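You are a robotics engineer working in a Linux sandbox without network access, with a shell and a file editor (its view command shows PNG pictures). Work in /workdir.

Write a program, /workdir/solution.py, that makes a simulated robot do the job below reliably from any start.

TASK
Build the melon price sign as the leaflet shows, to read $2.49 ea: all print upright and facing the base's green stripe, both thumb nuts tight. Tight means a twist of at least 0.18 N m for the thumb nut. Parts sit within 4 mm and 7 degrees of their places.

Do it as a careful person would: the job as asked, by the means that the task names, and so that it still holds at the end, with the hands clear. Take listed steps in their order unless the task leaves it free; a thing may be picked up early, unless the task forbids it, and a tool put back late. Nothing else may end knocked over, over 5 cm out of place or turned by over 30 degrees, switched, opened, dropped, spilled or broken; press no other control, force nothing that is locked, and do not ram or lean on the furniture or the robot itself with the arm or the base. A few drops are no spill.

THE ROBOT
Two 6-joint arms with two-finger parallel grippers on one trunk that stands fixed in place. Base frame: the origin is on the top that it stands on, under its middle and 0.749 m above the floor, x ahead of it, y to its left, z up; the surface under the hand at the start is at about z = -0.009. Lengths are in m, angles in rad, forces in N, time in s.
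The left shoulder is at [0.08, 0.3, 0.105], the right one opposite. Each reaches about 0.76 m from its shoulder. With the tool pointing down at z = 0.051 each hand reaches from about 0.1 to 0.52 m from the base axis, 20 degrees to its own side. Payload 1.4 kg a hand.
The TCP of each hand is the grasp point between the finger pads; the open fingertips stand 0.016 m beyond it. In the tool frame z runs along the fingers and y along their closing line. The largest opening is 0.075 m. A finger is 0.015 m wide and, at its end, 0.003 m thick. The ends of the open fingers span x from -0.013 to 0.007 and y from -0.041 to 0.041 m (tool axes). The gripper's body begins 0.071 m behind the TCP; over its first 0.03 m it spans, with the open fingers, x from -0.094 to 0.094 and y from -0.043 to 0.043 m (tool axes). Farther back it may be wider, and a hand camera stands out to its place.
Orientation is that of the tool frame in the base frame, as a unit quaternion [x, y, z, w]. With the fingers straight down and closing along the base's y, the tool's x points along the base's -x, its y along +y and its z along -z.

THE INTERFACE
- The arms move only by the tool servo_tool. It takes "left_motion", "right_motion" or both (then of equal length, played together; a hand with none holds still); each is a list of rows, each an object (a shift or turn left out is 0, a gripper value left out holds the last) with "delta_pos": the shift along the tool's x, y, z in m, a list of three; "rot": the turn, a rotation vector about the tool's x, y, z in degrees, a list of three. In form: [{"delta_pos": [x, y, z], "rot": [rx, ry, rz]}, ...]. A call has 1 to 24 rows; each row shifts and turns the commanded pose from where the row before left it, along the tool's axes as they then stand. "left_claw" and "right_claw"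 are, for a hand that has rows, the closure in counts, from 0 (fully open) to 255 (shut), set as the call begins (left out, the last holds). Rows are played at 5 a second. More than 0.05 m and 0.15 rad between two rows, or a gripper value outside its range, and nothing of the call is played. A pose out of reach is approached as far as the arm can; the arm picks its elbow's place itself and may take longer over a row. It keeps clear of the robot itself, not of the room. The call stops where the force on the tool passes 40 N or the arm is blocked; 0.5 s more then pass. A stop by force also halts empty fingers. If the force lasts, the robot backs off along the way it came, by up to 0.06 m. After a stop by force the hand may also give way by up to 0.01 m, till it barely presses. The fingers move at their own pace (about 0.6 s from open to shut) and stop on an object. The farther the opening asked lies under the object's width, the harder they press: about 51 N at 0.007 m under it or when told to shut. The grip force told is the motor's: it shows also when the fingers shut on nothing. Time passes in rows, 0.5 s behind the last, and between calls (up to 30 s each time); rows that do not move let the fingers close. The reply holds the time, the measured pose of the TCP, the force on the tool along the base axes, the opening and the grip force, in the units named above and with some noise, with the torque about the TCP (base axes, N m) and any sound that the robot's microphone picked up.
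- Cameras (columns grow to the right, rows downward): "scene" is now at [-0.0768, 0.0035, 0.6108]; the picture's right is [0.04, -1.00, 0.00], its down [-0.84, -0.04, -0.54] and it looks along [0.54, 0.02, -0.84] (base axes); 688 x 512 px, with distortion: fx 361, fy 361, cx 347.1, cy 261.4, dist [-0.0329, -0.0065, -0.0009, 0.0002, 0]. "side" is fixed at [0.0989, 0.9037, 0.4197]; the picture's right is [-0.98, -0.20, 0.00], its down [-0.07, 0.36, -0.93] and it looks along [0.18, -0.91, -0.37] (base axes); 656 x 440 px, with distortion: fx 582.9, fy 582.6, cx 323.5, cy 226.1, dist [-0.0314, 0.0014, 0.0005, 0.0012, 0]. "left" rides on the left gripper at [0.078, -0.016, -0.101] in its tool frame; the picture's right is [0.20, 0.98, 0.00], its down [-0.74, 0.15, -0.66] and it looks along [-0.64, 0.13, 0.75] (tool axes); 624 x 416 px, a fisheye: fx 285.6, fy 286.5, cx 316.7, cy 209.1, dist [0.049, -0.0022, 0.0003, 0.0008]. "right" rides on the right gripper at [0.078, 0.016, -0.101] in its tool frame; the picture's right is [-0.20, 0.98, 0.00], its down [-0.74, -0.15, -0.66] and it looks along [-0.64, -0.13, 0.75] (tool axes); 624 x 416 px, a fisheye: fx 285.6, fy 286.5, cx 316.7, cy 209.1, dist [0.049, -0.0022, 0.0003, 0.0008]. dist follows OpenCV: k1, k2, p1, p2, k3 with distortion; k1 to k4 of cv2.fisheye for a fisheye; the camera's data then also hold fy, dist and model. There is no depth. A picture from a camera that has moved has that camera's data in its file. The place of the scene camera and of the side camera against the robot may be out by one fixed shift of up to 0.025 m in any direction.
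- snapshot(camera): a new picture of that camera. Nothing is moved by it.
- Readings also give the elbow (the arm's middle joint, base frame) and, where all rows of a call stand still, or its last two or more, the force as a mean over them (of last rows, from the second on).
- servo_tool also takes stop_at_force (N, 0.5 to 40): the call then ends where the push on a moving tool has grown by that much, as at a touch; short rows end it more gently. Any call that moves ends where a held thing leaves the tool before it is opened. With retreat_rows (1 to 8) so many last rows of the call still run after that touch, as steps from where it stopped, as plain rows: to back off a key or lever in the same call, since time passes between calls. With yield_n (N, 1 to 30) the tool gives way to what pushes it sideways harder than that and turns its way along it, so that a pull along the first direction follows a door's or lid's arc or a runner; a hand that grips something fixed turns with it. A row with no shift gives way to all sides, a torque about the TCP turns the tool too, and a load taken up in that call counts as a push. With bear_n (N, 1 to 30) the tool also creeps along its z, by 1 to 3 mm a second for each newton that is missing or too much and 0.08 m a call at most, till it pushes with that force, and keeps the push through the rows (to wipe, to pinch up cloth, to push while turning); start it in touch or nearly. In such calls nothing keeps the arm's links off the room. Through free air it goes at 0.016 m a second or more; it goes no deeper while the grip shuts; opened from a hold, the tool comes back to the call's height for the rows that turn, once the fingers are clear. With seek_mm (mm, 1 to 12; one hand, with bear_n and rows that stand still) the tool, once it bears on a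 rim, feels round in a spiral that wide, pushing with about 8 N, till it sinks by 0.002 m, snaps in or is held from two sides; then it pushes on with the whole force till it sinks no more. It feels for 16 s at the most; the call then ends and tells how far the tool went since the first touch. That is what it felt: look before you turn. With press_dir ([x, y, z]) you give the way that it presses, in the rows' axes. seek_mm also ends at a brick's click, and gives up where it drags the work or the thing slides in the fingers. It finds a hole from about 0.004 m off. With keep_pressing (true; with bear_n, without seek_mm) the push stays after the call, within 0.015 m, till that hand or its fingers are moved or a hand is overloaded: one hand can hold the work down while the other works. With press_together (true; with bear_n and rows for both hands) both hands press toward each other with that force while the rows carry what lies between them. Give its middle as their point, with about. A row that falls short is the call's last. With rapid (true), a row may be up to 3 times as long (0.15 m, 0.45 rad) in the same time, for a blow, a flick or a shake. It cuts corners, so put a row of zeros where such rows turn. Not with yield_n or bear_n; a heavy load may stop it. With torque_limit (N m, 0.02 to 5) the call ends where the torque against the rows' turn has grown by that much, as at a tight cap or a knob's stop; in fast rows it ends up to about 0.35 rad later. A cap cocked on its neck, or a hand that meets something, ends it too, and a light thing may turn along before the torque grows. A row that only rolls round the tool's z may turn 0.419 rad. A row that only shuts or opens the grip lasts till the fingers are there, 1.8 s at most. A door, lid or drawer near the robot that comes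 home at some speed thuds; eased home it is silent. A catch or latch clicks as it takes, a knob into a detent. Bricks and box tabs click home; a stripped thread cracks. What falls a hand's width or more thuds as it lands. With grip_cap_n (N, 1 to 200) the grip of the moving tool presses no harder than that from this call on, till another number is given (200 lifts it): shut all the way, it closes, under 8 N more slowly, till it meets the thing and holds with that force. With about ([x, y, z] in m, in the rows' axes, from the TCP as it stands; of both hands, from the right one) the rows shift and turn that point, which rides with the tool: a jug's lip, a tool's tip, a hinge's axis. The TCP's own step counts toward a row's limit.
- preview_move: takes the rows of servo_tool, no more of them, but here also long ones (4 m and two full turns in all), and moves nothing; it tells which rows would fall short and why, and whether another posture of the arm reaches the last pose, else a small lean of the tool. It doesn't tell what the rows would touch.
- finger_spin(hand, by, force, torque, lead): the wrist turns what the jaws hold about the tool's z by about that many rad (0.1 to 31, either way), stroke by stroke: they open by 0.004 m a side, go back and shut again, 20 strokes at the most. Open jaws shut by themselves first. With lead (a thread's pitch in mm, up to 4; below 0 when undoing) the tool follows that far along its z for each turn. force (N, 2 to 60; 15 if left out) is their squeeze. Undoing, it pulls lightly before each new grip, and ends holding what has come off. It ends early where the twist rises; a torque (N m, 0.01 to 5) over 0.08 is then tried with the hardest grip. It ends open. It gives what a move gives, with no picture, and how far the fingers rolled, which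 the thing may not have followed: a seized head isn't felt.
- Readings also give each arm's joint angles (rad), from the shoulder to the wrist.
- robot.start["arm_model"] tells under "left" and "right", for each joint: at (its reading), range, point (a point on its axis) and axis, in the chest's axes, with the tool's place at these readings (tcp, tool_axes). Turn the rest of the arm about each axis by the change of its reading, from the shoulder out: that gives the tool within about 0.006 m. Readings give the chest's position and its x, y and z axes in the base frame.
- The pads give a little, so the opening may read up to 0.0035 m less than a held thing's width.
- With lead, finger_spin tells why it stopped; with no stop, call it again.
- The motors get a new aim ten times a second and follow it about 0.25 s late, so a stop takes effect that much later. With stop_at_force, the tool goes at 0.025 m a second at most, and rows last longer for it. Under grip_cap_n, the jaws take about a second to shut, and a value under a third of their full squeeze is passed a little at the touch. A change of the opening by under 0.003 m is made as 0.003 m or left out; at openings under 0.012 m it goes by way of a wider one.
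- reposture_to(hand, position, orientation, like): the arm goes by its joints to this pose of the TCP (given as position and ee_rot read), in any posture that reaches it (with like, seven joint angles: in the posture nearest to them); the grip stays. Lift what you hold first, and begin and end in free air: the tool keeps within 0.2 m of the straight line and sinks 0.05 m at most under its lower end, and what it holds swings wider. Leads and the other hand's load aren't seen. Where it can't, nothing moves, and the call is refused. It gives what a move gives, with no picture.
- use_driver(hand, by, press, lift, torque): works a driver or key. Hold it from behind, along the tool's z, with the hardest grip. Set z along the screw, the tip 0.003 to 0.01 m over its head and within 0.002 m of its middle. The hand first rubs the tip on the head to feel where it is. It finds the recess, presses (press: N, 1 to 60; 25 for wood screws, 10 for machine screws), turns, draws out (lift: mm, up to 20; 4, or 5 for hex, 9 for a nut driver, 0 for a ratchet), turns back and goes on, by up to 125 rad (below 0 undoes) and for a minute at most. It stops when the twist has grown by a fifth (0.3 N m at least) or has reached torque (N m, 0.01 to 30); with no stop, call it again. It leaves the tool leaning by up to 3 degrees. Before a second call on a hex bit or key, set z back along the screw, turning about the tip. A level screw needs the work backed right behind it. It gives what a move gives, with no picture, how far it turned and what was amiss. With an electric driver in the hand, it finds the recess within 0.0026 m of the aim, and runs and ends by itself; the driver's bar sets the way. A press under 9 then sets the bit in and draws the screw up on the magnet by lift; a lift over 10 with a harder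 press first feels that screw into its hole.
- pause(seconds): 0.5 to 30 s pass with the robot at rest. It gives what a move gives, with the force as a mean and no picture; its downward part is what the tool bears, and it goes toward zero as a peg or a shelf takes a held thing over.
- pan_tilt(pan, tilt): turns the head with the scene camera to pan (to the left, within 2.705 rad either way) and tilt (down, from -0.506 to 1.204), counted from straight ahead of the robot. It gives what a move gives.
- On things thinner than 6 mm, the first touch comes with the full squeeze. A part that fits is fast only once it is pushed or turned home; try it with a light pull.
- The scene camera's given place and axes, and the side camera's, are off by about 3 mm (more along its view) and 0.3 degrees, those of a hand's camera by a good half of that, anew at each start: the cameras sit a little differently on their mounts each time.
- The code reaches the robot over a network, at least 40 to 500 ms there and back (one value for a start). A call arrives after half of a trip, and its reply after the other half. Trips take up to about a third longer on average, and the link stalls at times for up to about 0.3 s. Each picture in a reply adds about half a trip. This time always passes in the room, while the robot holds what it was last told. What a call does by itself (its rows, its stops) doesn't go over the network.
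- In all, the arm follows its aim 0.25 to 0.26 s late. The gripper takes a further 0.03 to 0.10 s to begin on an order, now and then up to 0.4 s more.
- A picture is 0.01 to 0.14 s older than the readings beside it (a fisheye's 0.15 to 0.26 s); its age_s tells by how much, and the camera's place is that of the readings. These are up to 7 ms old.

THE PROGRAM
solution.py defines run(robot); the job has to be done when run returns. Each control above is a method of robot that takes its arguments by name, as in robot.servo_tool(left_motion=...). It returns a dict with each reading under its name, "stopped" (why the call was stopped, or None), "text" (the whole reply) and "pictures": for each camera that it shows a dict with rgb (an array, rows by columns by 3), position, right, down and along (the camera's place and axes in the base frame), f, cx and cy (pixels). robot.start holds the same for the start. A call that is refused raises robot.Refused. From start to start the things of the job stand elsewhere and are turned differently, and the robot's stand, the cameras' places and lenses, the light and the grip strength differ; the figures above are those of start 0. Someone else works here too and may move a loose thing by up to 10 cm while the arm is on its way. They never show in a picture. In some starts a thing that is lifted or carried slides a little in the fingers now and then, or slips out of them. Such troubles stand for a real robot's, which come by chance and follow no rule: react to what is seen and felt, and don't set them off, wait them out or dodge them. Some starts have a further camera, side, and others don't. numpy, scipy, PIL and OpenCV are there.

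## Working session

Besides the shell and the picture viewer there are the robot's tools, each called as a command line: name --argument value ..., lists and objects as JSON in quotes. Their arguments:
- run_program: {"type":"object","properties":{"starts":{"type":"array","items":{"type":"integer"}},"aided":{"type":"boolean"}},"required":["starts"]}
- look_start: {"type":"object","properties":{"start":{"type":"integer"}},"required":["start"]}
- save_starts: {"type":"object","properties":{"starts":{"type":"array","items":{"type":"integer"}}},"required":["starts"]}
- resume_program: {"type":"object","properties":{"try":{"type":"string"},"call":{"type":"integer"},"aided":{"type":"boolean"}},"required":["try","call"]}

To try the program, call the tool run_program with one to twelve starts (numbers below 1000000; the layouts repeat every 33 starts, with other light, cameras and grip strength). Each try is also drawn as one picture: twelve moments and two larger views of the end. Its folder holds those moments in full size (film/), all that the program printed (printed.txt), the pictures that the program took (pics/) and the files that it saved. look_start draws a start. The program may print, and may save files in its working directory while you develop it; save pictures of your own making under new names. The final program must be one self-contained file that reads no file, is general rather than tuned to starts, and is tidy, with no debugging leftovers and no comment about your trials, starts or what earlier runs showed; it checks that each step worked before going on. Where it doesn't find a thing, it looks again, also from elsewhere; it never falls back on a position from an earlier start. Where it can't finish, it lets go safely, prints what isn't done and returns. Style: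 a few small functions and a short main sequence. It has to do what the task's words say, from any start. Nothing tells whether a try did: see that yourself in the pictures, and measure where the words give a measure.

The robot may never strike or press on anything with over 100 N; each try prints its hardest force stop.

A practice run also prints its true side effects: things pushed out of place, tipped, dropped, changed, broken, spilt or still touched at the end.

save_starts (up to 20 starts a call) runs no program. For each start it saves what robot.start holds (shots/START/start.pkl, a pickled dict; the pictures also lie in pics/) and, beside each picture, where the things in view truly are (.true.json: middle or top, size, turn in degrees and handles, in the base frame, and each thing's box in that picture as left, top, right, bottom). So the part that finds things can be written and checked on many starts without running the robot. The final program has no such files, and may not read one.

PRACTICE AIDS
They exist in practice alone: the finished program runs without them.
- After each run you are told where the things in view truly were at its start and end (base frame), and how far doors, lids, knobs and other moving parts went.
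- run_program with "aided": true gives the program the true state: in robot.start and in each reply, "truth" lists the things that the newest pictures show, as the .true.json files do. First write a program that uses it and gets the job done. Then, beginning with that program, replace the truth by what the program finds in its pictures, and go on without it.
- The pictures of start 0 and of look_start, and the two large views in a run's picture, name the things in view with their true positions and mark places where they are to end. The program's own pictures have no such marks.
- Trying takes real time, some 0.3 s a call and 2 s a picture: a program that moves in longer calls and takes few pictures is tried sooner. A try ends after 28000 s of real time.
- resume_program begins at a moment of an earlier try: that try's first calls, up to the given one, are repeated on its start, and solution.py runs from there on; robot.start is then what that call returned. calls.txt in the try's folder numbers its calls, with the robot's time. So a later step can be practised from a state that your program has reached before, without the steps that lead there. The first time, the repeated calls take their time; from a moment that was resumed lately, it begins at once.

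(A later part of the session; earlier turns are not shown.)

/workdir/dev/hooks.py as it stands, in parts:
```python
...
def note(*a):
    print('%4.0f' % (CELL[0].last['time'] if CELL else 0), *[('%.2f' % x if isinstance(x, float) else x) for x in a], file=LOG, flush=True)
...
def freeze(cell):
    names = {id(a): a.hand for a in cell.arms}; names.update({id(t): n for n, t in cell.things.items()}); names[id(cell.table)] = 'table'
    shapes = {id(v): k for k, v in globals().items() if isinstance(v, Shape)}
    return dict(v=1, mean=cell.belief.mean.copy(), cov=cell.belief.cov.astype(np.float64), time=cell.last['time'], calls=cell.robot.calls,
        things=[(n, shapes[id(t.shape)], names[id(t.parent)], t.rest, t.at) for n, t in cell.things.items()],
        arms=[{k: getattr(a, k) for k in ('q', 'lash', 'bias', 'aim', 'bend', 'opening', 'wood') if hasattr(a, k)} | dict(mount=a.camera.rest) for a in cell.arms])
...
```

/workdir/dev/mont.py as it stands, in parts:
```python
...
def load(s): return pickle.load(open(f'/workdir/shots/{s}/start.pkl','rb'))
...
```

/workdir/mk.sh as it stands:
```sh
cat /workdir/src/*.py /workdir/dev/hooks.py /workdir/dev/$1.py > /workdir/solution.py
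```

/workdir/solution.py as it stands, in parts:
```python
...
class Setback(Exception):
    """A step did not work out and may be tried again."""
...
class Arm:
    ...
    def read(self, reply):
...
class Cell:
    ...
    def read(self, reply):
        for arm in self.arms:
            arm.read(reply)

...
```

View /workdir/view/g.png

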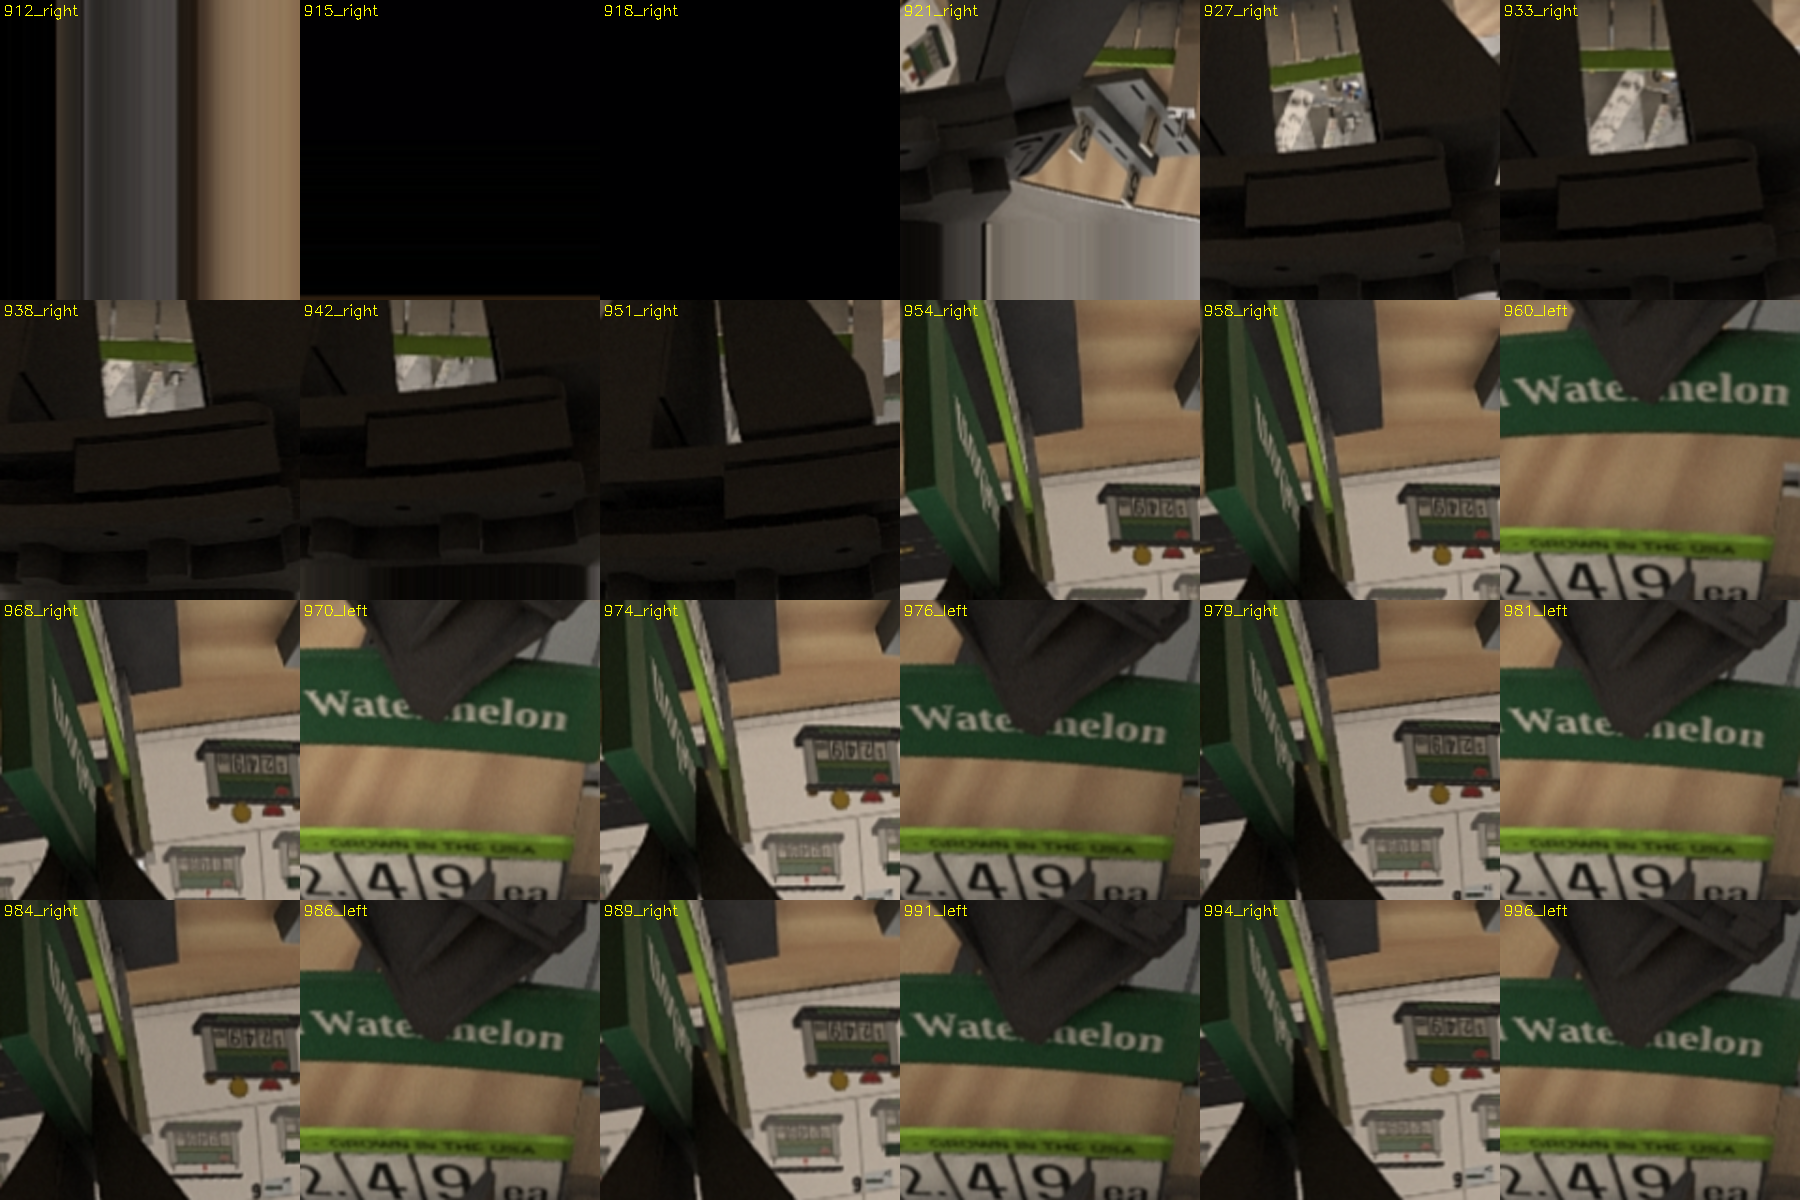

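```bash
cd /workdir/runs/034_start172; cat > /workdir/dev/crop.py <<'E'
import cv2,glob,numpy as np,json,sys
run,pt,sl=sys.argv[1],eval(sys.argv[2]),sys.argv[3];W=int(sys.argv[4])
fs=eval('f[%s]'%sl,dict(f=sorted(glob.glob(f'/workdir/runs/{run}/pics/*.png'),key=lambda f:int(f.split('/')[-1].split('_')[0]))))
ims=[]
for f in fs:
    j=json.load(open(f[:-4]+'.json'));im=cv2.imread(f)
    R=np.array([j[k] for k in('right','down','along')]);p=R@(np.array(pt)-j['position']);r=np.hypot(*p[:2]);a=np.arctan2(r,p[2]);u=p[:2]/r*j['f']*a*(1+.049*a*a)+[j['cx'],j['cy']]
    c=cv2.getRectSubPix(im,(W,W),tuple(map(float,u)));c=cv2.resize(c,(260,260),interpolation=cv2.INTER_CUBIC);cv2.putText(c,f.split('/')[-1][:-4],(3,15),0,.5,(0,255,255),1);ims.append(c)
ims+=[0*ims[0]]*(-len(ims)%6)
cv2.imwrite('/workdir/view/g.png',np.vstack([np.hstack(ims[i:i+6]) for i in range(0,len(ims),6)]))
E
python /workdir/dev/crop.py 034_start172 "[.303,0,.16]" "-24:" 220
```

```text
(no output)
```

View /workdir/view/g.png

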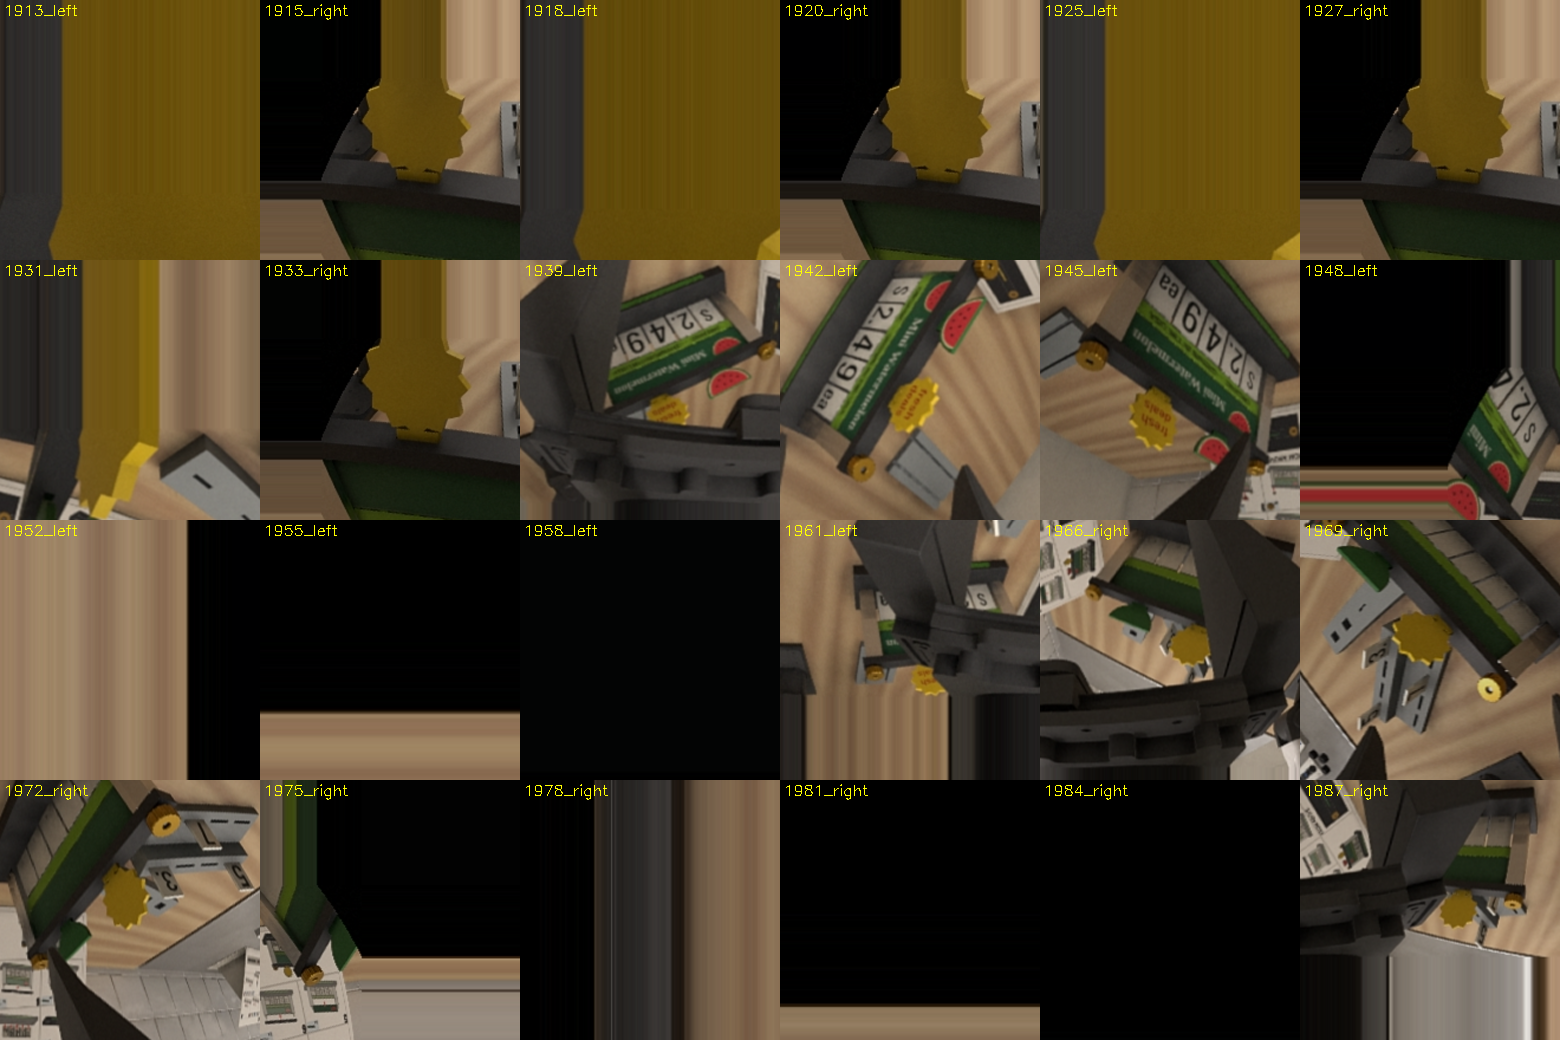

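```bash
cd /workdir; cat >> dev/hooks.py <<'E'
import traceback
_sinit = Setback.__init__
def sinit(s, *a):
    _sinit(s, *a)
    if CELL:
        note('RAISE', *a, '/'.join(f.name for f in traceback.extract_stack()[-8:-1]))
        with open('raises.pkl', 'ab') as f: pickle.dump((a, freeze(CELL[0]), NPIC[0]), f)
Setback.__init__ = sinit
E
bash mk.sh m3; python -c "import ast;ast.parse(open('solution.py').read())"; cd dev; timeout 250 python dry.py "[0]"; df -h /workdir | tail -1
```

```text
0 view 4.4 $:l-25 2.:l-20 4:l-20 9:l-20 ea:l-20 post1:l-53 post1:l-25>r-140>l-40 post1:l-53 post2:l-20 view 3.7 origi:r-20 namep:r-25 cross:r-25 nut1:r-20 nut1:r-20 nut1:r-20 r144/14 nut2:l-20 l123/14 melon:l-25 start:l-25 sim 1046 s, cpu 95 s
/dev/vda        252G   11G   71G  14% /
```

run_program --starts '[172,174,177,181,213,183,184,185,186,187,188,189]'

```text
start 172: the program ran to its end; ended at 2943 s after 2094 calls; force stops 0; side effects: none; picture: runs/035_start172/film.png
truly, at the start (base frame, m): sign base middle [0.348, 0.0, 0.003], turned -178.0 degrees; nine tile middle [0.259, 0.346, 0.031], turned -70.0 degrees; dollar tile middle [0.278, 0.295, 0.031], turned -70.0 degrees; two tile middle [0.315, 0.193, 0.031], turned -70.0 degrees; each tile middle [0.343, 0.319, 0.063], turned -70.0 degrees; four tile middle [0.362, 0.268, 0.063], turned -70.0 degrees; grooved post middle [0.508, 0.362, 0.079], turned -105.0 degrees; grooved post middle [0.493, 0.304, 0.079], turned -105.0 degrees; origin strip middle [0.367, -0.218, 0.0], turned 74.0 degrees; name panel middle [0.281, -0.278, 0.019], turned -97.0 degrees; cross bar middle [0.441, -0.317, -0.003], turned 95.0 degrees; melon topper middle [0.455, 0.157, 0.028], turned -105.0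 degrees; star topper middle [0.475, 0.236, 0.04], turned -105.0 degrees; thumb nut middle [0.361, 0.111, -0.001], turned -156.0 degrees; thumb nut middle [0.115, -0.173, -0.001], turned -136.0 degrees; three tile middle [0.38, 0.217, 0.063], turned -70.0 degrees
truly, at the end (base frame, m): sign base middle [0.253, -0.027, 0.003], turned -177.0 degrees; nine tile middle [0.213, -0.029, 0.037], turned -177.0 degrees; dollar tile middle [0.335, -0.023, 0.037], turned -177.0 degrees; two tile middle [0.294, -0.025, 0.037], turned -177.0 degrees; each tile middle [0.171, -0.032, 0.037], turned -177.0 degrees; four tile middle [0.253, -0.028, 0.037], turned -177.0 degrees; grooved post middle [0.137, -0.033, 0.079], turned 2.0 degrees; grooved post middle [0.369, -0.021, 0.079], turned -177.0 degrees; origin strip middle [0.253, -0.027, 0.081], turned -177.0 degrees; name panel middle [0.253, -0.028, 0.114], turned -177.0 degrees; cross bar middle [0.254, -0.028, 0.144], turned -177.0 degrees; melon topper middle [0.299, -0.025, 0.163], turned -176.0 degrees; star topper middle [0.21, -0.03, 0.175], turned -177.0 degrees; thumb nut middle [0.372, -0.021, 0.158], turned 155.0 degrees; thumb nut middle [0.134, -0.034, 0.158], turned -100.0 degrees; five tile middle [0.325, 0.37, 0.063], turned -70.0 degrees
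tile $: the base is not where it was
nut 2: the left arm is held back
The sign is built.

start 174: the program ran to its end; ended at 2712 s after 2043 calls; force stops 0; side effects: none; picture: runs/035_start174/film.png
truly, at the start (base frame, m): sign base middle [0.206, -0.204, 0.004], turned -87.0 degrees; nine tile middle [0.17, 0.151, 0.032], turned -66.0 degrees; dollar tile middle [0.192, 0.102, 0.032], turned -66.0 degrees; two tile middle [0.235, 0.003, 0.032], turned -66.0 degrees; each tile middle [0.256, 0.13, 0.064], turned -66.0 degrees; four tile middle [0.278, 0.081, 0.064], turned -66.0 degrees; grooved post middle [0.41, 0.073, 0.08], turned -86.0 degrees; grooved post middle [0.414, 0.013, 0.08], turned -86.0 degrees; origin strip middle [0.075, -0.568, 0.001], turned -79.0 degrees; name panel middle [0.301, -0.529, 0.02], turned -89.0 degrees; cross bar middle [0.522, -0.565, -0.002], turned 21.0 degrees; melon topper middle [0.424, -0.138, 0.029], turned -86.0 degrees; star topper middle [0.419, -0.057, 0.041], turned -86.0 degrees; thumb nut middle [0.399, -0.357, 0.0], turned 2.0 degrees; thumb nut middle [0.328, -0.219, 0.0], turned 86.0 degrees; five tile middle [0.234, 0.18, 0.064], turned -66.0 degrees
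truly, at the end (base frame, m): sign base middle [0.206, -0.204, 0.004], turned -87.0 degrees; nine tile middle [0.208, -0.245, 0.038], turned -88.0 degrees; dollar tile middle [0.202, -0.122, 0.038], turned -87.0 degrees; two tile middle [0.204, -0.163, 0.038], turned -88.0 degrees; each tile middle [0.21, -0.286, 0.038], turned -88.0 degrees; four tile middle [0.206, -0.205, 0.038], turned -87.0 degrees; grooved post middle [0.2, -0.089, 0.08], turned -88.0 degrees; grooved post middle [0.212, -0.32, 0.08], turned 92.0 degrees; origin strip middle [0.206, -0.204, 0.082], turned -87.0 degrees; name panel middle [0.206, -0.204, 0.115], turned -87.0 degrees; cross bar middle [0.206, -0.204, 0.145], turned 94.0 degrees; melon topper middle [0.203, -0.159, 0.164], turned -87.0 degrees; star topper middle [0.209, -0.248, 0.176], turned -87.0 degrees; thumb nut middle [0.2, -0.086, 0.159], turned -20.0 degrees; thumb nut middle [0.212, -0.323, 0.159], turned -21.0 degrees; five tile middle [0.234, 0.18, 0.064], turned -66.0 degrees
tile 9: the tile 9 did not stay in its place
star topper: the left arm is at the end of its reach
The sign is built.

start 177: the program ran to its end; ended at 2789 s after 2153 calls; force stops 0; side effects: none; picture: runs/035_start177/film.png
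truly, at the start (base frame, m): sign base middle [0.291, -0.228, 0.005], turned 97.0 degrees; nine tile middle [0.134, 0.13, 0.033], turned -81.0 degrees; dollar tile middle [0.143, 0.077, 0.033], turned -81.0 degrees; two tile middle [0.161, -0.029, 0.033], turned -81.0 degrees; each tile middle [0.212, 0.089, 0.065], turned -81.0 degrees; four tile middle [0.221, 0.035, 0.065], turned -81.0 degrees; grooved post middle [0.351, 0.207, 0.081], turned -77.0 degrees; grooved post middle [0.364, 0.148, 0.081], turned -77.0 degrees; origin strip middle [0.156, -0.477, 0.002], turned -127.0 degrees; name panel middle [0.336, -0.538, 0.02], turned -91.0 degrees; cross bar middle [0.421, -0.517, -0.001], turned 83.0 degrees; melon topper middle [0.398, 0.0, 0.03], turned -77.0 degrees; star topper middle [0.38, 0.08, 0.041], turned -77.0 degrees; thumb nut middle [0.166, -0.319, 0.0], turned 46.0 degrees; thumb nut middle [0.161, -0.25, 0.0], turned 97.0 degrees; leaflet middle [0.625, -0.283, 0.125], turned -100.0 degrees
truly, at the end (base frame, m): sign base middle [0.291, -0.228, 0.005], turned 97.0 degrees; nine tile middle [0.286, -0.188, 0.039], turned 97.0 degrees; dollar tile middle [0.3, -0.309, 0.039], turned 97.0 degrees; two tile middle [0.295, -0.269, 0.039], turned 97.0 degrees; each tile middle [0.281, -0.147, 0.039], turned 97.0 degrees; four tile middle [0.291, -0.228, 0.039], turned 97.0 degrees; grooved post middle [0.277, -0.113, 0.081], turned -85.0 degrees; grooved post middle [0.304, -0.343, 0.081], turned 96.0 degrees; origin strip middle [0.291, -0.228, 0.083], turned 97.0 degrees; name panel middle [0.29, -0.229, 0.115], turned 97.0 degrees; cross bar middle [0.29, -0.229, 0.146], turned -84.0 degrees; melon topper middle [0.294, -0.273, 0.165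], turned 96.0 degrees; star topper middle [0.285, -0.184, 0.176], turned 96.0 degrees; thumb nut middle [0.304, -0.346, 0.159], turned 85.0 degrees; thumb nut middle [0.277, -0.11, 0.159], turned 114.0 degrees; five tile middle [0.203, 0.142, 0.065], turned -81.0 degrees
melon topper: the melon topper sticks
The sign is built.

start 181: the program ran to its end; ended at 2549 s after 1982 calls; force stops 0; side effects: none; picture: runs/035_start181/film.png
truly, at the start (base frame, m): sign base middle [0.279, -0.222, 0.006], turned -87.0 degrees; nine tile middle [0.092, 0.137, 0.034], turned -69.0 degrees; dollar tile middle [0.11, 0.086, 0.034], turned -69.0 degrees; two tile middle [0.148, -0.015, 0.034], turned -69.0 degrees; each tile middle [0.176, 0.111, 0.066], turned -69.0 degrees; four tile middle [0.195, 0.06, 0.066], turned -69.0 degrees; grooved post middle [0.381, 0.171, 0.082], turned -82.0 degrees; grooved post middle [0.39, 0.112, 0.082], turned -82.0 degrees; origin strip middle [0.219, -0.525, 0.011], turned -113.0 degrees; name panel middle [0.265, -0.544, 0.022], turned -113.0 degrees; cross bar middle [0.433, -0.637, 0.0], turned -98.0 degrees; melon topper middle [0.412, -0.038, 0.031], turned -82.0 degrees; star topper middle [0.4, 0.043, 0.043], turned -82.0 degrees; thumb nut middle [0.19, -0.362, 0.002], turned -127.0 degrees; thumb nut middle [0.154, -0.217, 0.002], turned 132.0 degrees; leaflet middle [0.605, -0.284, 0.127], turned -92.0 degrees
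truly, at the end (base frame, m): sign base middle [0.279, -0.222, 0.006], turned -87.0 degrees; nine tile middle [0.281, -0.263, 0.04], turned -87.0 degrees; dollar tile middle [0.275, -0.14, 0.04], turned -87.0 degrees; two tile middle [0.277, -0.181, 0.04], turned -88.0 degrees; each tile middle [0.283, -0.304, 0.04], turned -88.0 degrees; four tile middle [0.279, -0.222, 0.04], turned -87.0 degrees; grooved post middle [0.273, -0.106, 0.082], turned -87.0 degrees; grooved post middle [0.284, -0.337, 0.082], turned 93.0 degrees; origin strip middle [0.279, -0.222, 0.084], turned -87.0 degrees; name panel middle [0.279, -0.222, 0.117], turned -87.0 degrees; cross bar middle [0.279, -0.221, 0.147], turned 93.0 degrees; melon topper middle [0.277, -0.177, 0.166], turned -87.0 degrees; star topper middle [0.282, -0.266, 0.178], turned -86.0 degrees; thumb nut middle [0.273, -0.104, 0.161], turned -25.0 degrees; thumb nut middle [0.285, -0.34, 0.161], turned 152.0 degrees; five tile middle [0.157, 0.161, 0.066], turned -69.0 degrees
post 2: the right arm is at the end of its reach
name panel: no grasp for the name panel
The sign is built.

start 213: the program ran to its end; ended at 3099 s after 2142 calls; force stops 0; side effects: none; picture: runs/035_start213/film.png
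truly, at the start (base frame, m): sign base middle [0.293, 0.004, 0.008], turned -79.0 degrees; nine tile middle [0.202, 0.407, 0.036], turned -95.0 degrees; dollar tile middle [0.197, 0.353, 0.036], turned -95.0 degrees; two tile middle [0.188, 0.246, 0.036], turned -95.0 degrees; each tile middle [0.267, 0.347, 0.068], turned -95.0 degrees; four tile middle [0.262, 0.294, 0.068], turned -95.0 degrees; grooved post middle [0.353, 0.387, 0.084], turned -82.0 degrees; grooved post middle [0.362, 0.327, 0.084], turned -82.0 degrees; origin strip middle [0.614, -0.246, 0.005], turned 82.0 degrees; name panel middle [0.369, -0.296, 0.024], turned -74.0 degrees; cross bar middle [0.155, -0.115, 0.002], turned -88.0 degrees; melon topper middle [0.384, 0.177, 0.033], turned -82.0 degrees; star topper middle [0.372, 0.258, 0.045], turned -82.0 degrees; thumb nut middle [0.236, 0.172, 0.004], turned -156.0 degrees; thumb nut middle [0.116, 0.117, 0.004], turned 86.0 degrees; panel holder middle [0.345, -0.303, 0.003], turned -74.0 degrees
truly, at the end (base frame, m): sign base middle [0.293, 0.004, 0.008], turned -79.0 degrees; nine tile middle [0.301, -0.036, 0.042], turned -79.0 degrees; dollar tile middle [0.277, 0.084, 0.042], turned -79.0 degrees; two tile middle [0.285, 0.044, 0.042], turned -79.0 degrees; each tile middle [0.309, -0.077, 0.042], turned -79.0 degrees; four tile middle [0.293, 0.003, 0.042], turned -79.0 degrees; grooved post middle [0.315, -0.11, 0.084], turned 100.0 degrees; grooved post middle [0.27, 0.117, 0.084], turned -79.0 degrees; origin strip middle [0.293, 0.003, 0.086], turned -79.0 degrees; name panel middle [0.292, 0.004, 0.119], turned -79.0 degrees; cross bar middle [0.292, 0.005, 0.149], turned -78.0 degrees; melon topper middle [0.283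, 0.048, 0.168], turned -78.0 degrees; star topper middle [0.301, -0.04, 0.18], turned -78.0 degrees; thumb nut middle [0.316, -0.113, 0.163], turned 111.0 degrees; thumb nut middle [0.27, 0.12, 0.163], turned 35.0 degrees; three tile middle [0.258, 0.24, 0.068], turned -95.0 degrees
origin strip: the right arm is at the end of its reach
cross bar: the cross bar is not where it was
cross bar: the cross bar is not where it was
The sign is built.

start 183: the program ran to its end; ended at 4227 s after 2584 calls; force stops 0; side effects: none; picture: runs/035_start183/film.png
truly, at the start (base frame, m): sign base middle [0.27, 0.171, 0.01], turned 60.0 degrees; nine tile middle [0.151, 0.538, 0.038], turned -63.0 degrees; dollar tile middle [0.175, 0.49, 0.038], turned -63.0 degrees; two tile middle [0.223, 0.393, 0.038], turned -63.0 degrees; each tile middle [0.237, 0.521, 0.07], turned -63.0 degrees; four tile middle [0.262, 0.473, 0.07], turned -63.0 degrees; grooved post middle [0.52, 0.456, 0.086], turned -111.0 degrees; grooved post middle [0.498, 0.4, 0.086], turned -111.0 degrees; origin strip middle [0.427, -0.228, 0.007], turned 79.0 degrees; name panel middle [0.194, -0.149, 0.025], turned -102.0 degrees; cross bar middle [0.325, -0.158, 0.004], turned -111.0 degrees; melon topper middle [0.442, 0.258, 0.035], turned -111.0 degrees; star topper middle [0.472, 0.335, 0.046], turned -111.0 degrees; thumb nut middle [0.438, 0.1, 0.005], turned 38.0 degrees; thumb nut middle [0.456, 0.006, 0.005], turned -65.0 degrees; five tile middle [0.206, 0.572, 0.072], turned -65.0 degrees
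truly, at the end (base frame, m): sign base middle [0.27, 0.171, 0.01], turned 60.0 degrees; nine tile middle [0.291, 0.206, 0.044], turned 59.0 degrees; dollar tile middle [0.229, 0.1, 0.044], turned 60.0 degrees; two tile middle [0.249, 0.135, 0.044], turned 59.0 degrees; each tile middle [0.312, 0.241, 0.044], turned 59.0 degrees; four tile middle [0.27, 0.171, 0.044], turned 60.0 degrees; grooved post middle [0.328, 0.27, 0.086], turned -121.0 degrees; grooved post middle [0.212, 0.071, 0.086], turned 60.0 degrees; origin strip middle [0.27, 0.171, 0.088], turned -120.0 degrees; name panel middle [0.27, 0.17, 0.12], turned 60.0 degrees; cross bar middle [0.27, 0.171, 0.151], turned -120.0 degrees; melon topper middle [0.248, 0.133, 0.17], turned 60.0 degrees; star topper middle [0.293, 0.21, 0.181], turned 60.0 degrees; thumb nut middle [0.33, 0.273, 0.164], turned 80.0 degrees; thumb nut middle [0.211, 0.068, 0.164], turned -153.0 degrees; three tile middle [0.286, 0.425, 0.07], turned -63.0 degrees
name panel: stopped in row 11 (right hand): the held thing left the tool; the commanded pose is now the measured one
name panel: not found: name panel
name panel: not found: name panel
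nut 2: the nut 2 is not where it was
The sign is built.

start 184: the program ran to its end; ended at 2372 s after 1757 calls; force stops 0; side effects: none; picture: runs/035_start184/film.png
truly, at the start (base frame, m): sign base middle [0.283, 0.163, 0.005], turned -84.0 degrees; nine tile middle [0.223, 0.562, 0.033], turned -110.0 degrees; dollar tile middle [0.205, 0.511, 0.033], turned -110.0 degrees; two tile middle [0.169, 0.409, 0.033], turned -110.0 degrees; each tile middle [0.271, 0.487, 0.065], turned -110.0 degrees; four tile middle [0.253, 0.436, 0.065], turned -110.0 degrees; grooved post middle [0.442, 0.495, 0.081], turned -81.0 degrees; grooved post middle [0.451, 0.435, 0.081], turned -81.0 degrees; origin strip middle [0.108, 0.008, 0.002], turned -92.0 degrees; name panel middle [0.351, -0.157, 0.021], turned -85.0 degrees; cross bar middle [0.496, -0.086, -0.001], turned -88.0 degrees; melon topper middle [0.474, 0.285, 0.03], turned -81.0 degrees; star topper middle [0.462, 0.366, 0.042], turned -81.0 degrees; thumb nut middle [0.378, 0.184, 0.001], turned -98.0 degrees; thumb nut middle [0.178, 0.218, 0.001], turned -6.0 degrees; five tile middle [0.289, 0.538, 0.065], turned -110.0 degrees
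truly, at the end (base frame, m): sign base middle [0.284, 0.163, 0.005], turned -84.0 degrees; nine tile middle [0.288, 0.122, 0.039], turned -84.0 degrees; dollar tile middle [0.275, 0.245, 0.039], turned -84.0 degrees; two tile middle [0.281, 0.204, 0.039], turned -84.0 degrees; each tile middle [0.292, 0.081, 0.039], turned -84.0 degrees; four tile middle [0.284, 0.163, 0.039], turned -84.0 degrees; grooved post middle [0.296, 0.048, 0.081], turned 96.0 degrees; grooved post middle [0.271, 0.279, 0.081], turned -85.0 degrees; origin strip middle [0.284, 0.163, 0.083], turned -84.0 degrees; name panel middle [0.283, 0.163, 0.116], turned -84.0 degrees; cross bar middle [0.284, 0.164, 0.146], turned -84.0 degrees; melon topper middle [0.474, 0.285, 0.03], turned -81.0 degrees; star topper middle [0.461, 0.366, 0.042], turned -81.0 degrees; thumb nut middle [0.271, 0.282, 0.16], turned -18.0 degrees; thumb nut middle [0.154, 0.311, 0.001], turned -10.0 degrees; three tile middle [0.235, 0.385, 0.065], turned -110.0 degrees
nut 2: the nut 2 is not where it was
nut 2: no grasp for the nut 2
nut 2: no grasp for the nut 2
nut 2: no grasp for the nut 2
nut 2: no grasp for the nut 2
nut 2: no grasp for the nut 2
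nut 2: no grasp for the nut 2
nut 2: no grasp for the nut 2
nut 2: no grasp for the nut 2
nut 2: no grasp for the nut 2
Not done (no grasp for the nut 2): nut 2, star topper, melon topper

start 185: the program ran to its end; ended at 3206 s after 2173 calls; force stops 0; side effects: none; picture: runs/035_start185/film.png
truly, at the start (base frame, m): sign base middle [0.283, -0.147, 0.01], turned -104.0 degrees; nine tile middle [0.186, 0.253, 0.038], turned -77.0 degrees; dollar tile middle [0.198, 0.2, 0.038], turned -77.0 degrees; two tile middle [0.222, 0.095, 0.038], turned -77.0 degrees; each tile middle [0.266, 0.215, 0.07], turned -77.0 degrees; four tile middle [0.278, 0.163, 0.07], turned -77.0 degrees; grooved post middle [0.435, 0.218, 0.086], turned -88.0 degrees; grooved post middle [0.436, 0.158, 0.086], turned -88.0 degrees; origin strip middle [0.439, -0.346, 0.007], turned 104.0 degrees; name panel middle [0.249, -0.504, 0.025], turned -108.0 degrees; cross bar middle [0.354, -0.509, 0.004], turned -95.0 degrees; melon topper middle [0.441, 0.006, 0.035], turned -88.0 degrees; star topper middle [0.439, 0.088, 0.046], turned -88.0 degrees; thumb nut middle [0.148, -0.057, 0.005], turned -63.0 degrees; thumb nut middle [0.139, -0.201, 0.005], turned -176.0 degrees; five tile middle [0.254, 0.268, 0.07], turned -77.0 degrees
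truly, at the end (base frame, m): sign base middle [0.283, -0.147, 0.01], turned -104.0 degrees; nine tile middle [0.274, -0.186, 0.044], turned -104.0 degrees; dollar tile middle [0.303, -0.067, 0.044], turned -104.0 degrees; two tile middle [0.293, -0.107, 0.044], turned -104.0 degrees; each tile middle [0.264, -0.226, 0.044], turned -104.0 degrees; four tile middle [0.283, -0.146, 0.044], turned -104.0 degrees; grooved post middle [0.256, -0.259, 0.086], turned 76.0 degrees; grooved post middle [0.311, -0.034, 0.086], turned -105.0 degrees; origin strip middle [0.283, -0.146, 0.088], turned -104.0 degrees; name panel middle [0.283, -0.147, 0.12], turned -104.0 degrees; cross bar middle [0.282, -0.146, 0.151], turned 76.0 degrees; melon topper middle [0.441, 0.006, 0.035], turned -87.0 degrees; star topper middle [0.437, 0.088, 0.046], turned -87.0 degrees; thumb nut middle [0.311, -0.031, 0.164], turned -160.0 degrees; thumb nut middle [0.121, -0.187, 0.005], turned -29.0 degrees; five tile middle [0.254, 0.268, 0.07], turned -77.0 degrees
nut 2: the nut 2 is not between the fingers
nut 2: the nut 2 is not between the fingers
nut 2: the nut 2 is not between the fingers
nut 2: the nut 2 is not between the fingers
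nut 2: the nut 2 is not between the fingers
nut 2: the nut 2 is not between the fingers
nut 2: the nut 2 is not between the fingers
nut 2: the nut 2 is not between the fingers
nut 2: the nut 2 is not between the fingers
nut 2: the nut 2 is not between the fingers
Not done (the nut 2 is not between the fingers): nut 2, melon topper, star topper

start 186: the program ran to its end; ended at 2523 s after 2030 calls; force stops 0; side effects: none; picture: runs/035_start186/film.png
truly, at the start (base frame, m): sign base middle [0.286, -0.206, 0.006], turned -92.0 degrees; nine tile middle [0.127, 0.151, 0.034], turned -65.0 degrees; dollar tile middle [0.15, 0.102, 0.034], turned -65.0 degrees; two tile middle [0.195, 0.004, 0.034], turned -65.0 degrees; each tile middle [0.213, 0.131, 0.066], turned -65.0 degrees; four tile middle [0.236, 0.082, 0.066], turned -65.0 degrees; grooved post middle [0.477, 0.106, 0.082], turned -89.0 degrees; grooved post middle [0.477, 0.046, 0.082], turned -89.0 degrees; origin strip middle [0.129, -0.489, 0.011], turned -113.0 degrees; name panel middle [0.175, -0.509, 0.021], turned -113.0 degrees; cross bar middle [0.417, -0.536, 0.0], turned 53.0 degrees; melon topper middle [0.479, -0.106, 0.031], turned -89.0 degrees; star topper middle [0.478, -0.024, 0.042], turned -89.0 degrees; thumb nut middle [0.397, -0.17, 0.001], turned -38.0 degrees; thumb nut middle [0.186, -0.179, 0.001], turned -166.0 degrees; five tile middle [0.191, 0.18, 0.066], turned -65.0 degrees
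truly, at the end (base frame, m): sign base middle [0.286, -0.206, 0.006], turned -92.0 degrees; nine tile middle [0.284, -0.246, 0.04], turned -92.0 degrees; dollar tile middle [0.288, -0.124, 0.04], turned -92.0 degrees; two tile middle [0.287, -0.165, 0.04], turned -92.0 degrees; each tile middle [0.283, -0.288, 0.04], turned -92.0 degrees; four tile middle [0.286, -0.205, 0.04], turned -92.0 degrees; grooved post middle [0.289, -0.09, 0.082], turned -93.0 degrees; grooved post middle [0.282, -0.322, 0.082], turned 87.0 degrees; origin strip middle [0.286, -0.205, 0.084], turned -92.0 degrees; name panel middle [0.286, -0.205, 0.116], turned -92.0 degrees; cross bar middle [0.286, -0.204, 0.147], turned -91.0 degrees; melon topper middle [0.287, -0.159, 0.166], turned -91.0 degrees; star topper middle [0.282, -0.249, 0.177], turned -91.0 degrees; thumb nut middle [0.282, -0.325, 0.16], turned -11.0 degrees; thumb nut middle [0.289, -0.087, 0.16], turned -100.0 degrees; five tile middle [0.191, 0.18, 0.066], turned -65.0 degrees
The sign is built.

start 187: the program ran to its end; ended at 2988 s after 2075 calls; force stops 0; side effects: none; picture: runs/035_start187/film.png
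truly, at the start (base frame, m): sign base middle [0.373, 0.03, 0.006], turned -178.0 degrees; nine tile middle [0.221, 0.343, 0.034], turned -100.0 degrees; dollar tile middle [0.212, 0.29, 0.034], turned -100.0 degrees; two tile middle [0.193, 0.183, 0.034], turned -100.0 degrees; each tile middle [0.281, 0.277, 0.066], turned -100.0 degrees; four tile middle [0.271, 0.224, 0.066], turned -100.0 degrees; grooved post middle [0.409, 0.339, 0.082], turned -79.0 degrees; grooved post middle [0.421, 0.281, 0.082], turned -79.0 degrees; origin strip middle [0.517, -0.212, 0.003], turned 90.0 degrees; name panel middle [0.279, -0.251, 0.022], turned -111.0 degrees; cross bar middle [0.381, -0.225, 0.0], turned 99.0 degrees; melon topper middle [0.451, 0.132, 0.031], turned -79.0 degrees; star topper middle [0.435, 0.212, 0.043], turned -79.0 degrees; thumb nut middle [0.309, -0.107, 0.002], turned -157.0 degrees; thumb nut middle [0.25, -0.104, 0.002], turned -33.0 degrees; five tile middle [0.29, 0.331, 0.066], turned -100.0 degrees
truly, at the end (base frame, m): sign base middle [0.373, 0.03, 0.006], turned -178.0 degrees; nine tile middle [0.332, 0.028, 0.04], turned -178.0 degrees; dollar tile middle [0.455, 0.032, 0.04], turned -178.0 degrees; two tile middle [0.414, 0.031, 0.04], turned -178.0 degrees; each tile middle [0.291, 0.027, 0.04], turned -178.0 degrees; four tile middle [0.373, 0.03, 0.04], turned -178.0 degrees; grooved post middle [0.257, 0.026, 0.082], turned 1.0 degrees; grooved post middle [0.489, 0.034, 0.082], turned -179.0 degrees; origin strip middle [0.373, 0.03, 0.084], turned -178.0 degrees; name panel middle [0.372, 0.03, 0.117], turned -178.0 degrees; cross bar middle [0.374, 0.029, 0.147], turned 2.0 degrees; melon topper middle [0.419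, 0.032, 0.166], turned -178.0 degrees; star topper middle [0.329, 0.028, 0.178], turned -178.0 degrees; thumb nut middle [0.492, 0.034, 0.161], turned 157.0 degrees; thumb nut middle [0.254, 0.026, 0.161], turned 39.0 degrees; five tile middle [0.29, 0.331, 0.066], turned -100.0 degrees
name panel: the name panel is not where it was
The sign is built.

start 188: the simulator could not run this start; take another

start 189: the program ran to its end; ended at 2814 s after 2134 calls; force stops 0; side effects: none; picture: runs/035_start189/film.png
truly, at the start (base frame, m): sign base middle [0.274, 0.124, 0.003], turned 89.0 degrees; nine tile middle [0.26, 0.536, 0.031], turned -115.0 degrees; dollar tile middle [0.237, 0.487, 0.031], turned -115.0 degrees; two tile middle [0.192, 0.389, 0.031], turned -115.0 degrees; each tile middle [0.301, 0.457, 0.063], turned -115.0 degrees; four tile middle [0.278, 0.408, 0.063], turned -115.0 degrees; grooved post middle [0.44, 0.554, 0.079], turned -98.0 degrees; grooved post middle [0.431, 0.494, 0.079], turned -98.0 degrees; origin strip middle [0.132, -0.015, 0.0], turned -87.0 degrees; name panel middle [0.274, -0.183, 0.018], turned -91.0 degrees; cross bar middle [0.389, -0.171, -0.003], turned -83.0 degrees; melon topper middle [0.411, 0.343, 0.028], turned -98.0 degrees; star topper middle [0.422, 0.425, 0.039], turned -98.0 degrees; thumb nut middle [0.481, -0.16, -0.002], turned -138.0 degrees; thumb nut middle [0.372, 0.111, -0.002], turned -103.0 degrees; five tile middle [0.324, 0.506, 0.063], turned -115.0 degrees
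truly, at the end (base frame, m): sign base middle [0.274, 0.124, 0.003], turned 89.0 degrees; nine tile middle [0.275, 0.165, 0.037], turned 89.0 degrees; dollar tile middle [0.273, 0.042, 0.037], turned 89.0 degrees; two tile middle [0.273, 0.083, 0.037], turned 89.0 degrees; each tile middle [0.276, 0.205, 0.037], turned 89.0 degrees; four tile middle [0.274, 0.123, 0.037], turned 89.0 degrees; grooved post middle [0.276, 0.239, 0.079], turned -91.0 degrees; grooved post middle [0.272, 0.008, 0.079], turned 89.0 degrees; origin strip middle [0.274, 0.124, 0.081], turned -91.0 degrees; name panel middle [0.274, 0.123, 0.113], turned 89.0 degrees; cross bar middle [0.274, 0.124, 0.144], turned -90.0 degrees; melon topper middle [0.273, 0.078, 0.163], turned 90.0 degrees; star topper middle [0.275, 0.168, 0.174], turned 90.0 degrees; thumb nut middle [0.272, 0.005, 0.157], turned -64.0 degrees; thumb nut middle [0.276, 0.242, 0.157], turned -31.0 degrees; three tile middle [0.255, 0.359, 0.063], turned -115.0 degrees
star topper: the star topper sticks
The sign is built.
```

```bash
cd /workdir/runs; for d in 035_* 030_*; do [ -f $d/log.txt ] && echo $d $(grep -A1 "FACE origin" $d/log.txt | grep -v "^--" | sed 's/FACE origin strip//' | tr '\n' ' ') $(grep -B1 "FACE origin" $d/log.txt | grep -o "pic [0-9]*"); done; grep -h RAISE 035_*/log.txt | cut -c1-200 | awk '{$1="";print}' | sort | uniq -c
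```

```text
035_start172 1173 1.00 3.74 0.93 1173 ink 0.01 0.01 pic 261
035_start174 1018 -1.00 5.60 0.63 1018 ink -0.04 0.02 pic 233
035_start177 876 1.00 3.67 1.00 876 ink 0.27 0.14 pic 205
035_start181 908 -1.00 5.96 0.88 908 ink 0.30 0.11 pic 215
035_start183 960 1.00 5.40 0.81 960 ink 0.11 0.01 pic 197
035_start184 1118 -1.00 4.43 0.78 1118 ink 0.01 0.01 pic 267
035_start185 848 1.00 4.30 0.74 848 ink -0.01 -0.03 pic 209
035_start186 987 -1.00 4.60 0.90 987 ink 0.36 0.23 pic 251
035_start187 915 1.00 6.03 0.75 915 ink -0.03 -0.09 pic 206
035_start189 999 1.00 2.77 0.87 999 ink -0.00 -0.08 pic 231
035_start213 922 1.00 6.11 0.88 922 ink 0.06 -0.02 pic 205
030_start161 987 -1.00 2.31 1.00 987 ink 0.00 0.02 pic 200
030_start162 1271 1.00 4.54 1.00 1271 ink 0.23 0.10 pic 334
030_start163 1104 -1.00 3.98 0.96 1104 ink 0.02 0.04 pic 234
030_start164 1221 -1.00 4.97 0.88 1221 ink 0.25 0.10 pic 229
030_start165 1065 1.00 3.16 0.83 1065 ink 0.11 0.07 pic 205
030_start166 922 1.00 4.08 0.83 922 ink 0.25 0.05 pic 218
030_start167 895 1.00 3.51 0.89 895 ink 0.21 0.13 pic 203
030_start168 976 -1.00 4.57 0.94 976 ink 0.25 0.11 pic 243
030_start169 880 1.00 4.17 0.73 880 ink 0.02 0.01 pic 215
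030_start179 1451 1.00 5.31 0.71 1451 ink 0.02 0.02 pic 264
030_start180 877 1.00 5.34 0.99 877 ink 0.04 -0.04 1059 1.00 6.29 0.81 1059 ink -0.02 0.00 1230 -1.00 4.36 0.96 1230 ink 0.02 0.01 1395 -1.00 5.39 0.89 1395 ink 0.05 0.03 1570 1.00 4.17 0.93 1570 ink 0.03 0.02 pic 216 pic 239 pic 261 pic 282 pic 303
030_start191 1202 1.00 5.56 0.86 1202 ink 0.01 -0.00 pic 224
      1  RAISE no grasp for the name panel run/build/persist/fit/fetch/plan/plan
      9  RAISE no grasp for the nut 2 run/build/persist/fit/fetch/plan/plan
      2  RAISE not found: name panel _run_code/<module>/run/run/build/persist/take_stock
      1  RAISE stopped in row 11 (right hand): the held thing left the tool; the commanded pose is now the measured one persist/fit/fetch/pick/steer/drive/play
      1  RAISE the base is not where it was run/run/build/persist/fit/find_front/read_face
      2  RAISE the cross bar is not where it was build/persist/fit/fetch/pick/take_hold/approach
      1  RAISE the left arm is at the end of its reach build/persist/fit/seat/tip_in/put_in/steer
      1  RAISE the left arm is held back fetch/pick/take_hold/approach/settle/steer/drive
      1  RAISE the melon topper sticks run/run/build/persist/fit/seat/push_home
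      1  RAISE the name panel is not where it was build/persist/fit/fetch/pick/take_hold/approach
     10  RAISE the nut 2 is not between the fingers build/persist/fit/fetch/pick/take_hold/close_on
      2  RAISE the nut 2 is not where it was build/persist/fit/fetch/pick/take_hold/approach
      1  RAISE the right arm is at the end of its reach fit/fetch/pick/take_hold/approach/settle/steer
      1  RAISE the right arm is at the end of its reach run/build/persist/fit/fetch/pick/steer
      1  RAISE the star topper sticks run/run/build/persist/fit/seat/push_home
      1  RAISE the tile 9 did not stay in its place run/run/build/persist/fit/seat/release
```

```bash
cd /workdir/dev; cat lib.py show.py; cat ../lk
```

```text
import os; os.environ['OMP_NUM_THREADS']='1'; os.environ['OPENBLAS_NUM_THREADS']='1'
import sys,glob,pickle,json,time; sys.path.insert(0,'/workdir/dev')
from mont import load,truth,mont,save,crop
for _f in sorted(glob.glob('/workdir/src/*.py')): exec(compile(open(_f).read(),_f,'exec'))
np.set_printoptions(precision=2,suppress=True,linewidth=170)
cv2.setNumThreads(1)
def note(*a): pass
class Fake:
    class Refused(Exception): pass
    def __init__(s,n): s.start=load(n) if isinstance(n,int) else n
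def shots(run):
    d=glob.glob(f'/workdir/runs/{run}')[0];out=[]
    with open(d+'/shots.pkl','rb') as f:
        while f.peek(1): out.append(pickle.load(f))
    files=sorted((x for x in glob.glob(d+'/pics/*.png') if not os.path.basename(x).startswith('000')),key=lambda x:int(os.path.basename(x).split('_')[0]))[-len(out):]
    return pickle.load(open(d+'/start.pkl','rb')),[o+(f,) for o,f in zip(out,files)]
def thaw(start,st):
    n0=len(Cell(Fake(start)).belief.mean)
    if (len(st['mean'])-n0)%6==0 and not st.get('v'):
        ins=[36,75];st=dict(st,mean=np.insert(st['mean'],np.repeat(ins,3),0),cov=np.insert(np.insert(st['cov'],np.repeat(ins,3),0,0),np.repeat(ins,3),0,1),things=[t[:4]+(t[4]+6,) for t in st['things']]);Arm.wood=np.array([.2,-.3,4.8])
    cell=Cell(Fake(start));by={a.hand:a for a in cell.arms};by['table']=cell.table
    for n,s,p,rest,at in st['things']: by[n]=Thing(cell,n,globals()[s],None,rest,doubt(0,0));by[n].at=at
    for n,s,p,rest,at in st['things']: by[n].parent=by[p]
    for a,d in zip(cell.arms,st['arms']): a.__dict__.update(d);a.camera.rest=d['mount']
    cell.belief.mean,cell.belief.cov=st['mean'].copy(),st['cov'].astype(float)
    return cell
def photo_of(cell,hand,file):
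    arm=cell.arms[hand=='right'];cell.robot.pause=lambda **k:None;rd=cell.read;cell.read=lambda r:None
    cell.robot.snapshot=lambda camera:{'pictures':{camera:{'rgb':cv2.imread(file)[...,::-1].copy()}}}
    p=Photo(arm);cell.read=rd;return p
def overlay(p,k=2,mask=True):
    im=(255*(p.rgb/255.)**.7).astype(np.uint8)
    im=cv2.resize(im,None,fx=k,fy=k,interpolation=cv2.INTER_CUBIC)
    if mask: cv2.drawContours(im,[c*k for c in cv2.findContours(1-np.max([c[0] for c in p.covers],0),1,1)[0]],-1,(0,0,255))
    if p.cell.things:
        for u in p.edges(list(p.cell.things.values()))[0]:
            x,y=((u+.5)*k-.5).round().astype(int);im[y:y+2,x:x+2]=(255,0,255)
    return im
def survey_of(run):
    """A fresh cell with the survey pictures of a run."""
    start,S=shots(run);cell=Cell(Fake(start));P=[]
    for k,(h,st,tr,f) in enumerate(S[:16]):
        for a,d in zip(cell.arms,st['arms']): a.__dict__.update(d)
        P.append(photo_of(cell,h,f))
        if k<2: rd=cell.read;cell.read=lambda r:None;calibrate_camera(P.pop().arm);cell.read=rd
    return cell,P,S
from lib import *
os.system('rm -f /workdir/view/g.png')
# show.py run k cols pics... ; k>2 crops round the tool
run,k,cols=sys.argv[1],int(sys.argv[2]),int(sys.argv[3]);start,S=shots(run);ims=[]
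for a in sys.argv[4:]:
    n,*name=a.split(':');h,st,tr,f=S[int(n)-1];cell=thaw(start,st);p=photo_of(cell,h,f)
    if not os.environ.get('PRE'):
        p.match_all()
    im=overlay(p,k)
    if k>2:
        X=p.arm.pose()@[0,0,.035,1] if not name else cell.things[name[0]].pose()@[*(np.array(eval(name[1]))/1000 if len(name)>1 else (0,0,0)),1]
        u=p.pixels(X[None,:3])[0][0]*k;im=cv2.getRectSubPix(im,(560,480),(int(u[0])-.5,int(u[1])-.5))
    im=im[::-1,::-1].copy();cv2.putText(im,n+h[0],(5,20),0,.7,(255,0,0),2);ims.append(im)
save('g.png',mont(ims,cols))
#!/bin/bash
# lk RUN from to key : compact log between two patterns
awk "/$2/{f=1} /$3/{if(f){print;exit}} f" /workdir/runs/$1/log.txt | grep -v "moved leaflet" | awk -v k="$4" '/  pic/{printf "%s%s ", $3, $4; for(i=5;i<=NF;i++) if($i ~ k) printf "%s ", substr($i,index($i,":")+1); next} / down | push /{printf "%s ", $3; next} {print}' | sed 's/  */ /g;s/\[ /[/g' | cut -c1-${W:-130}
```

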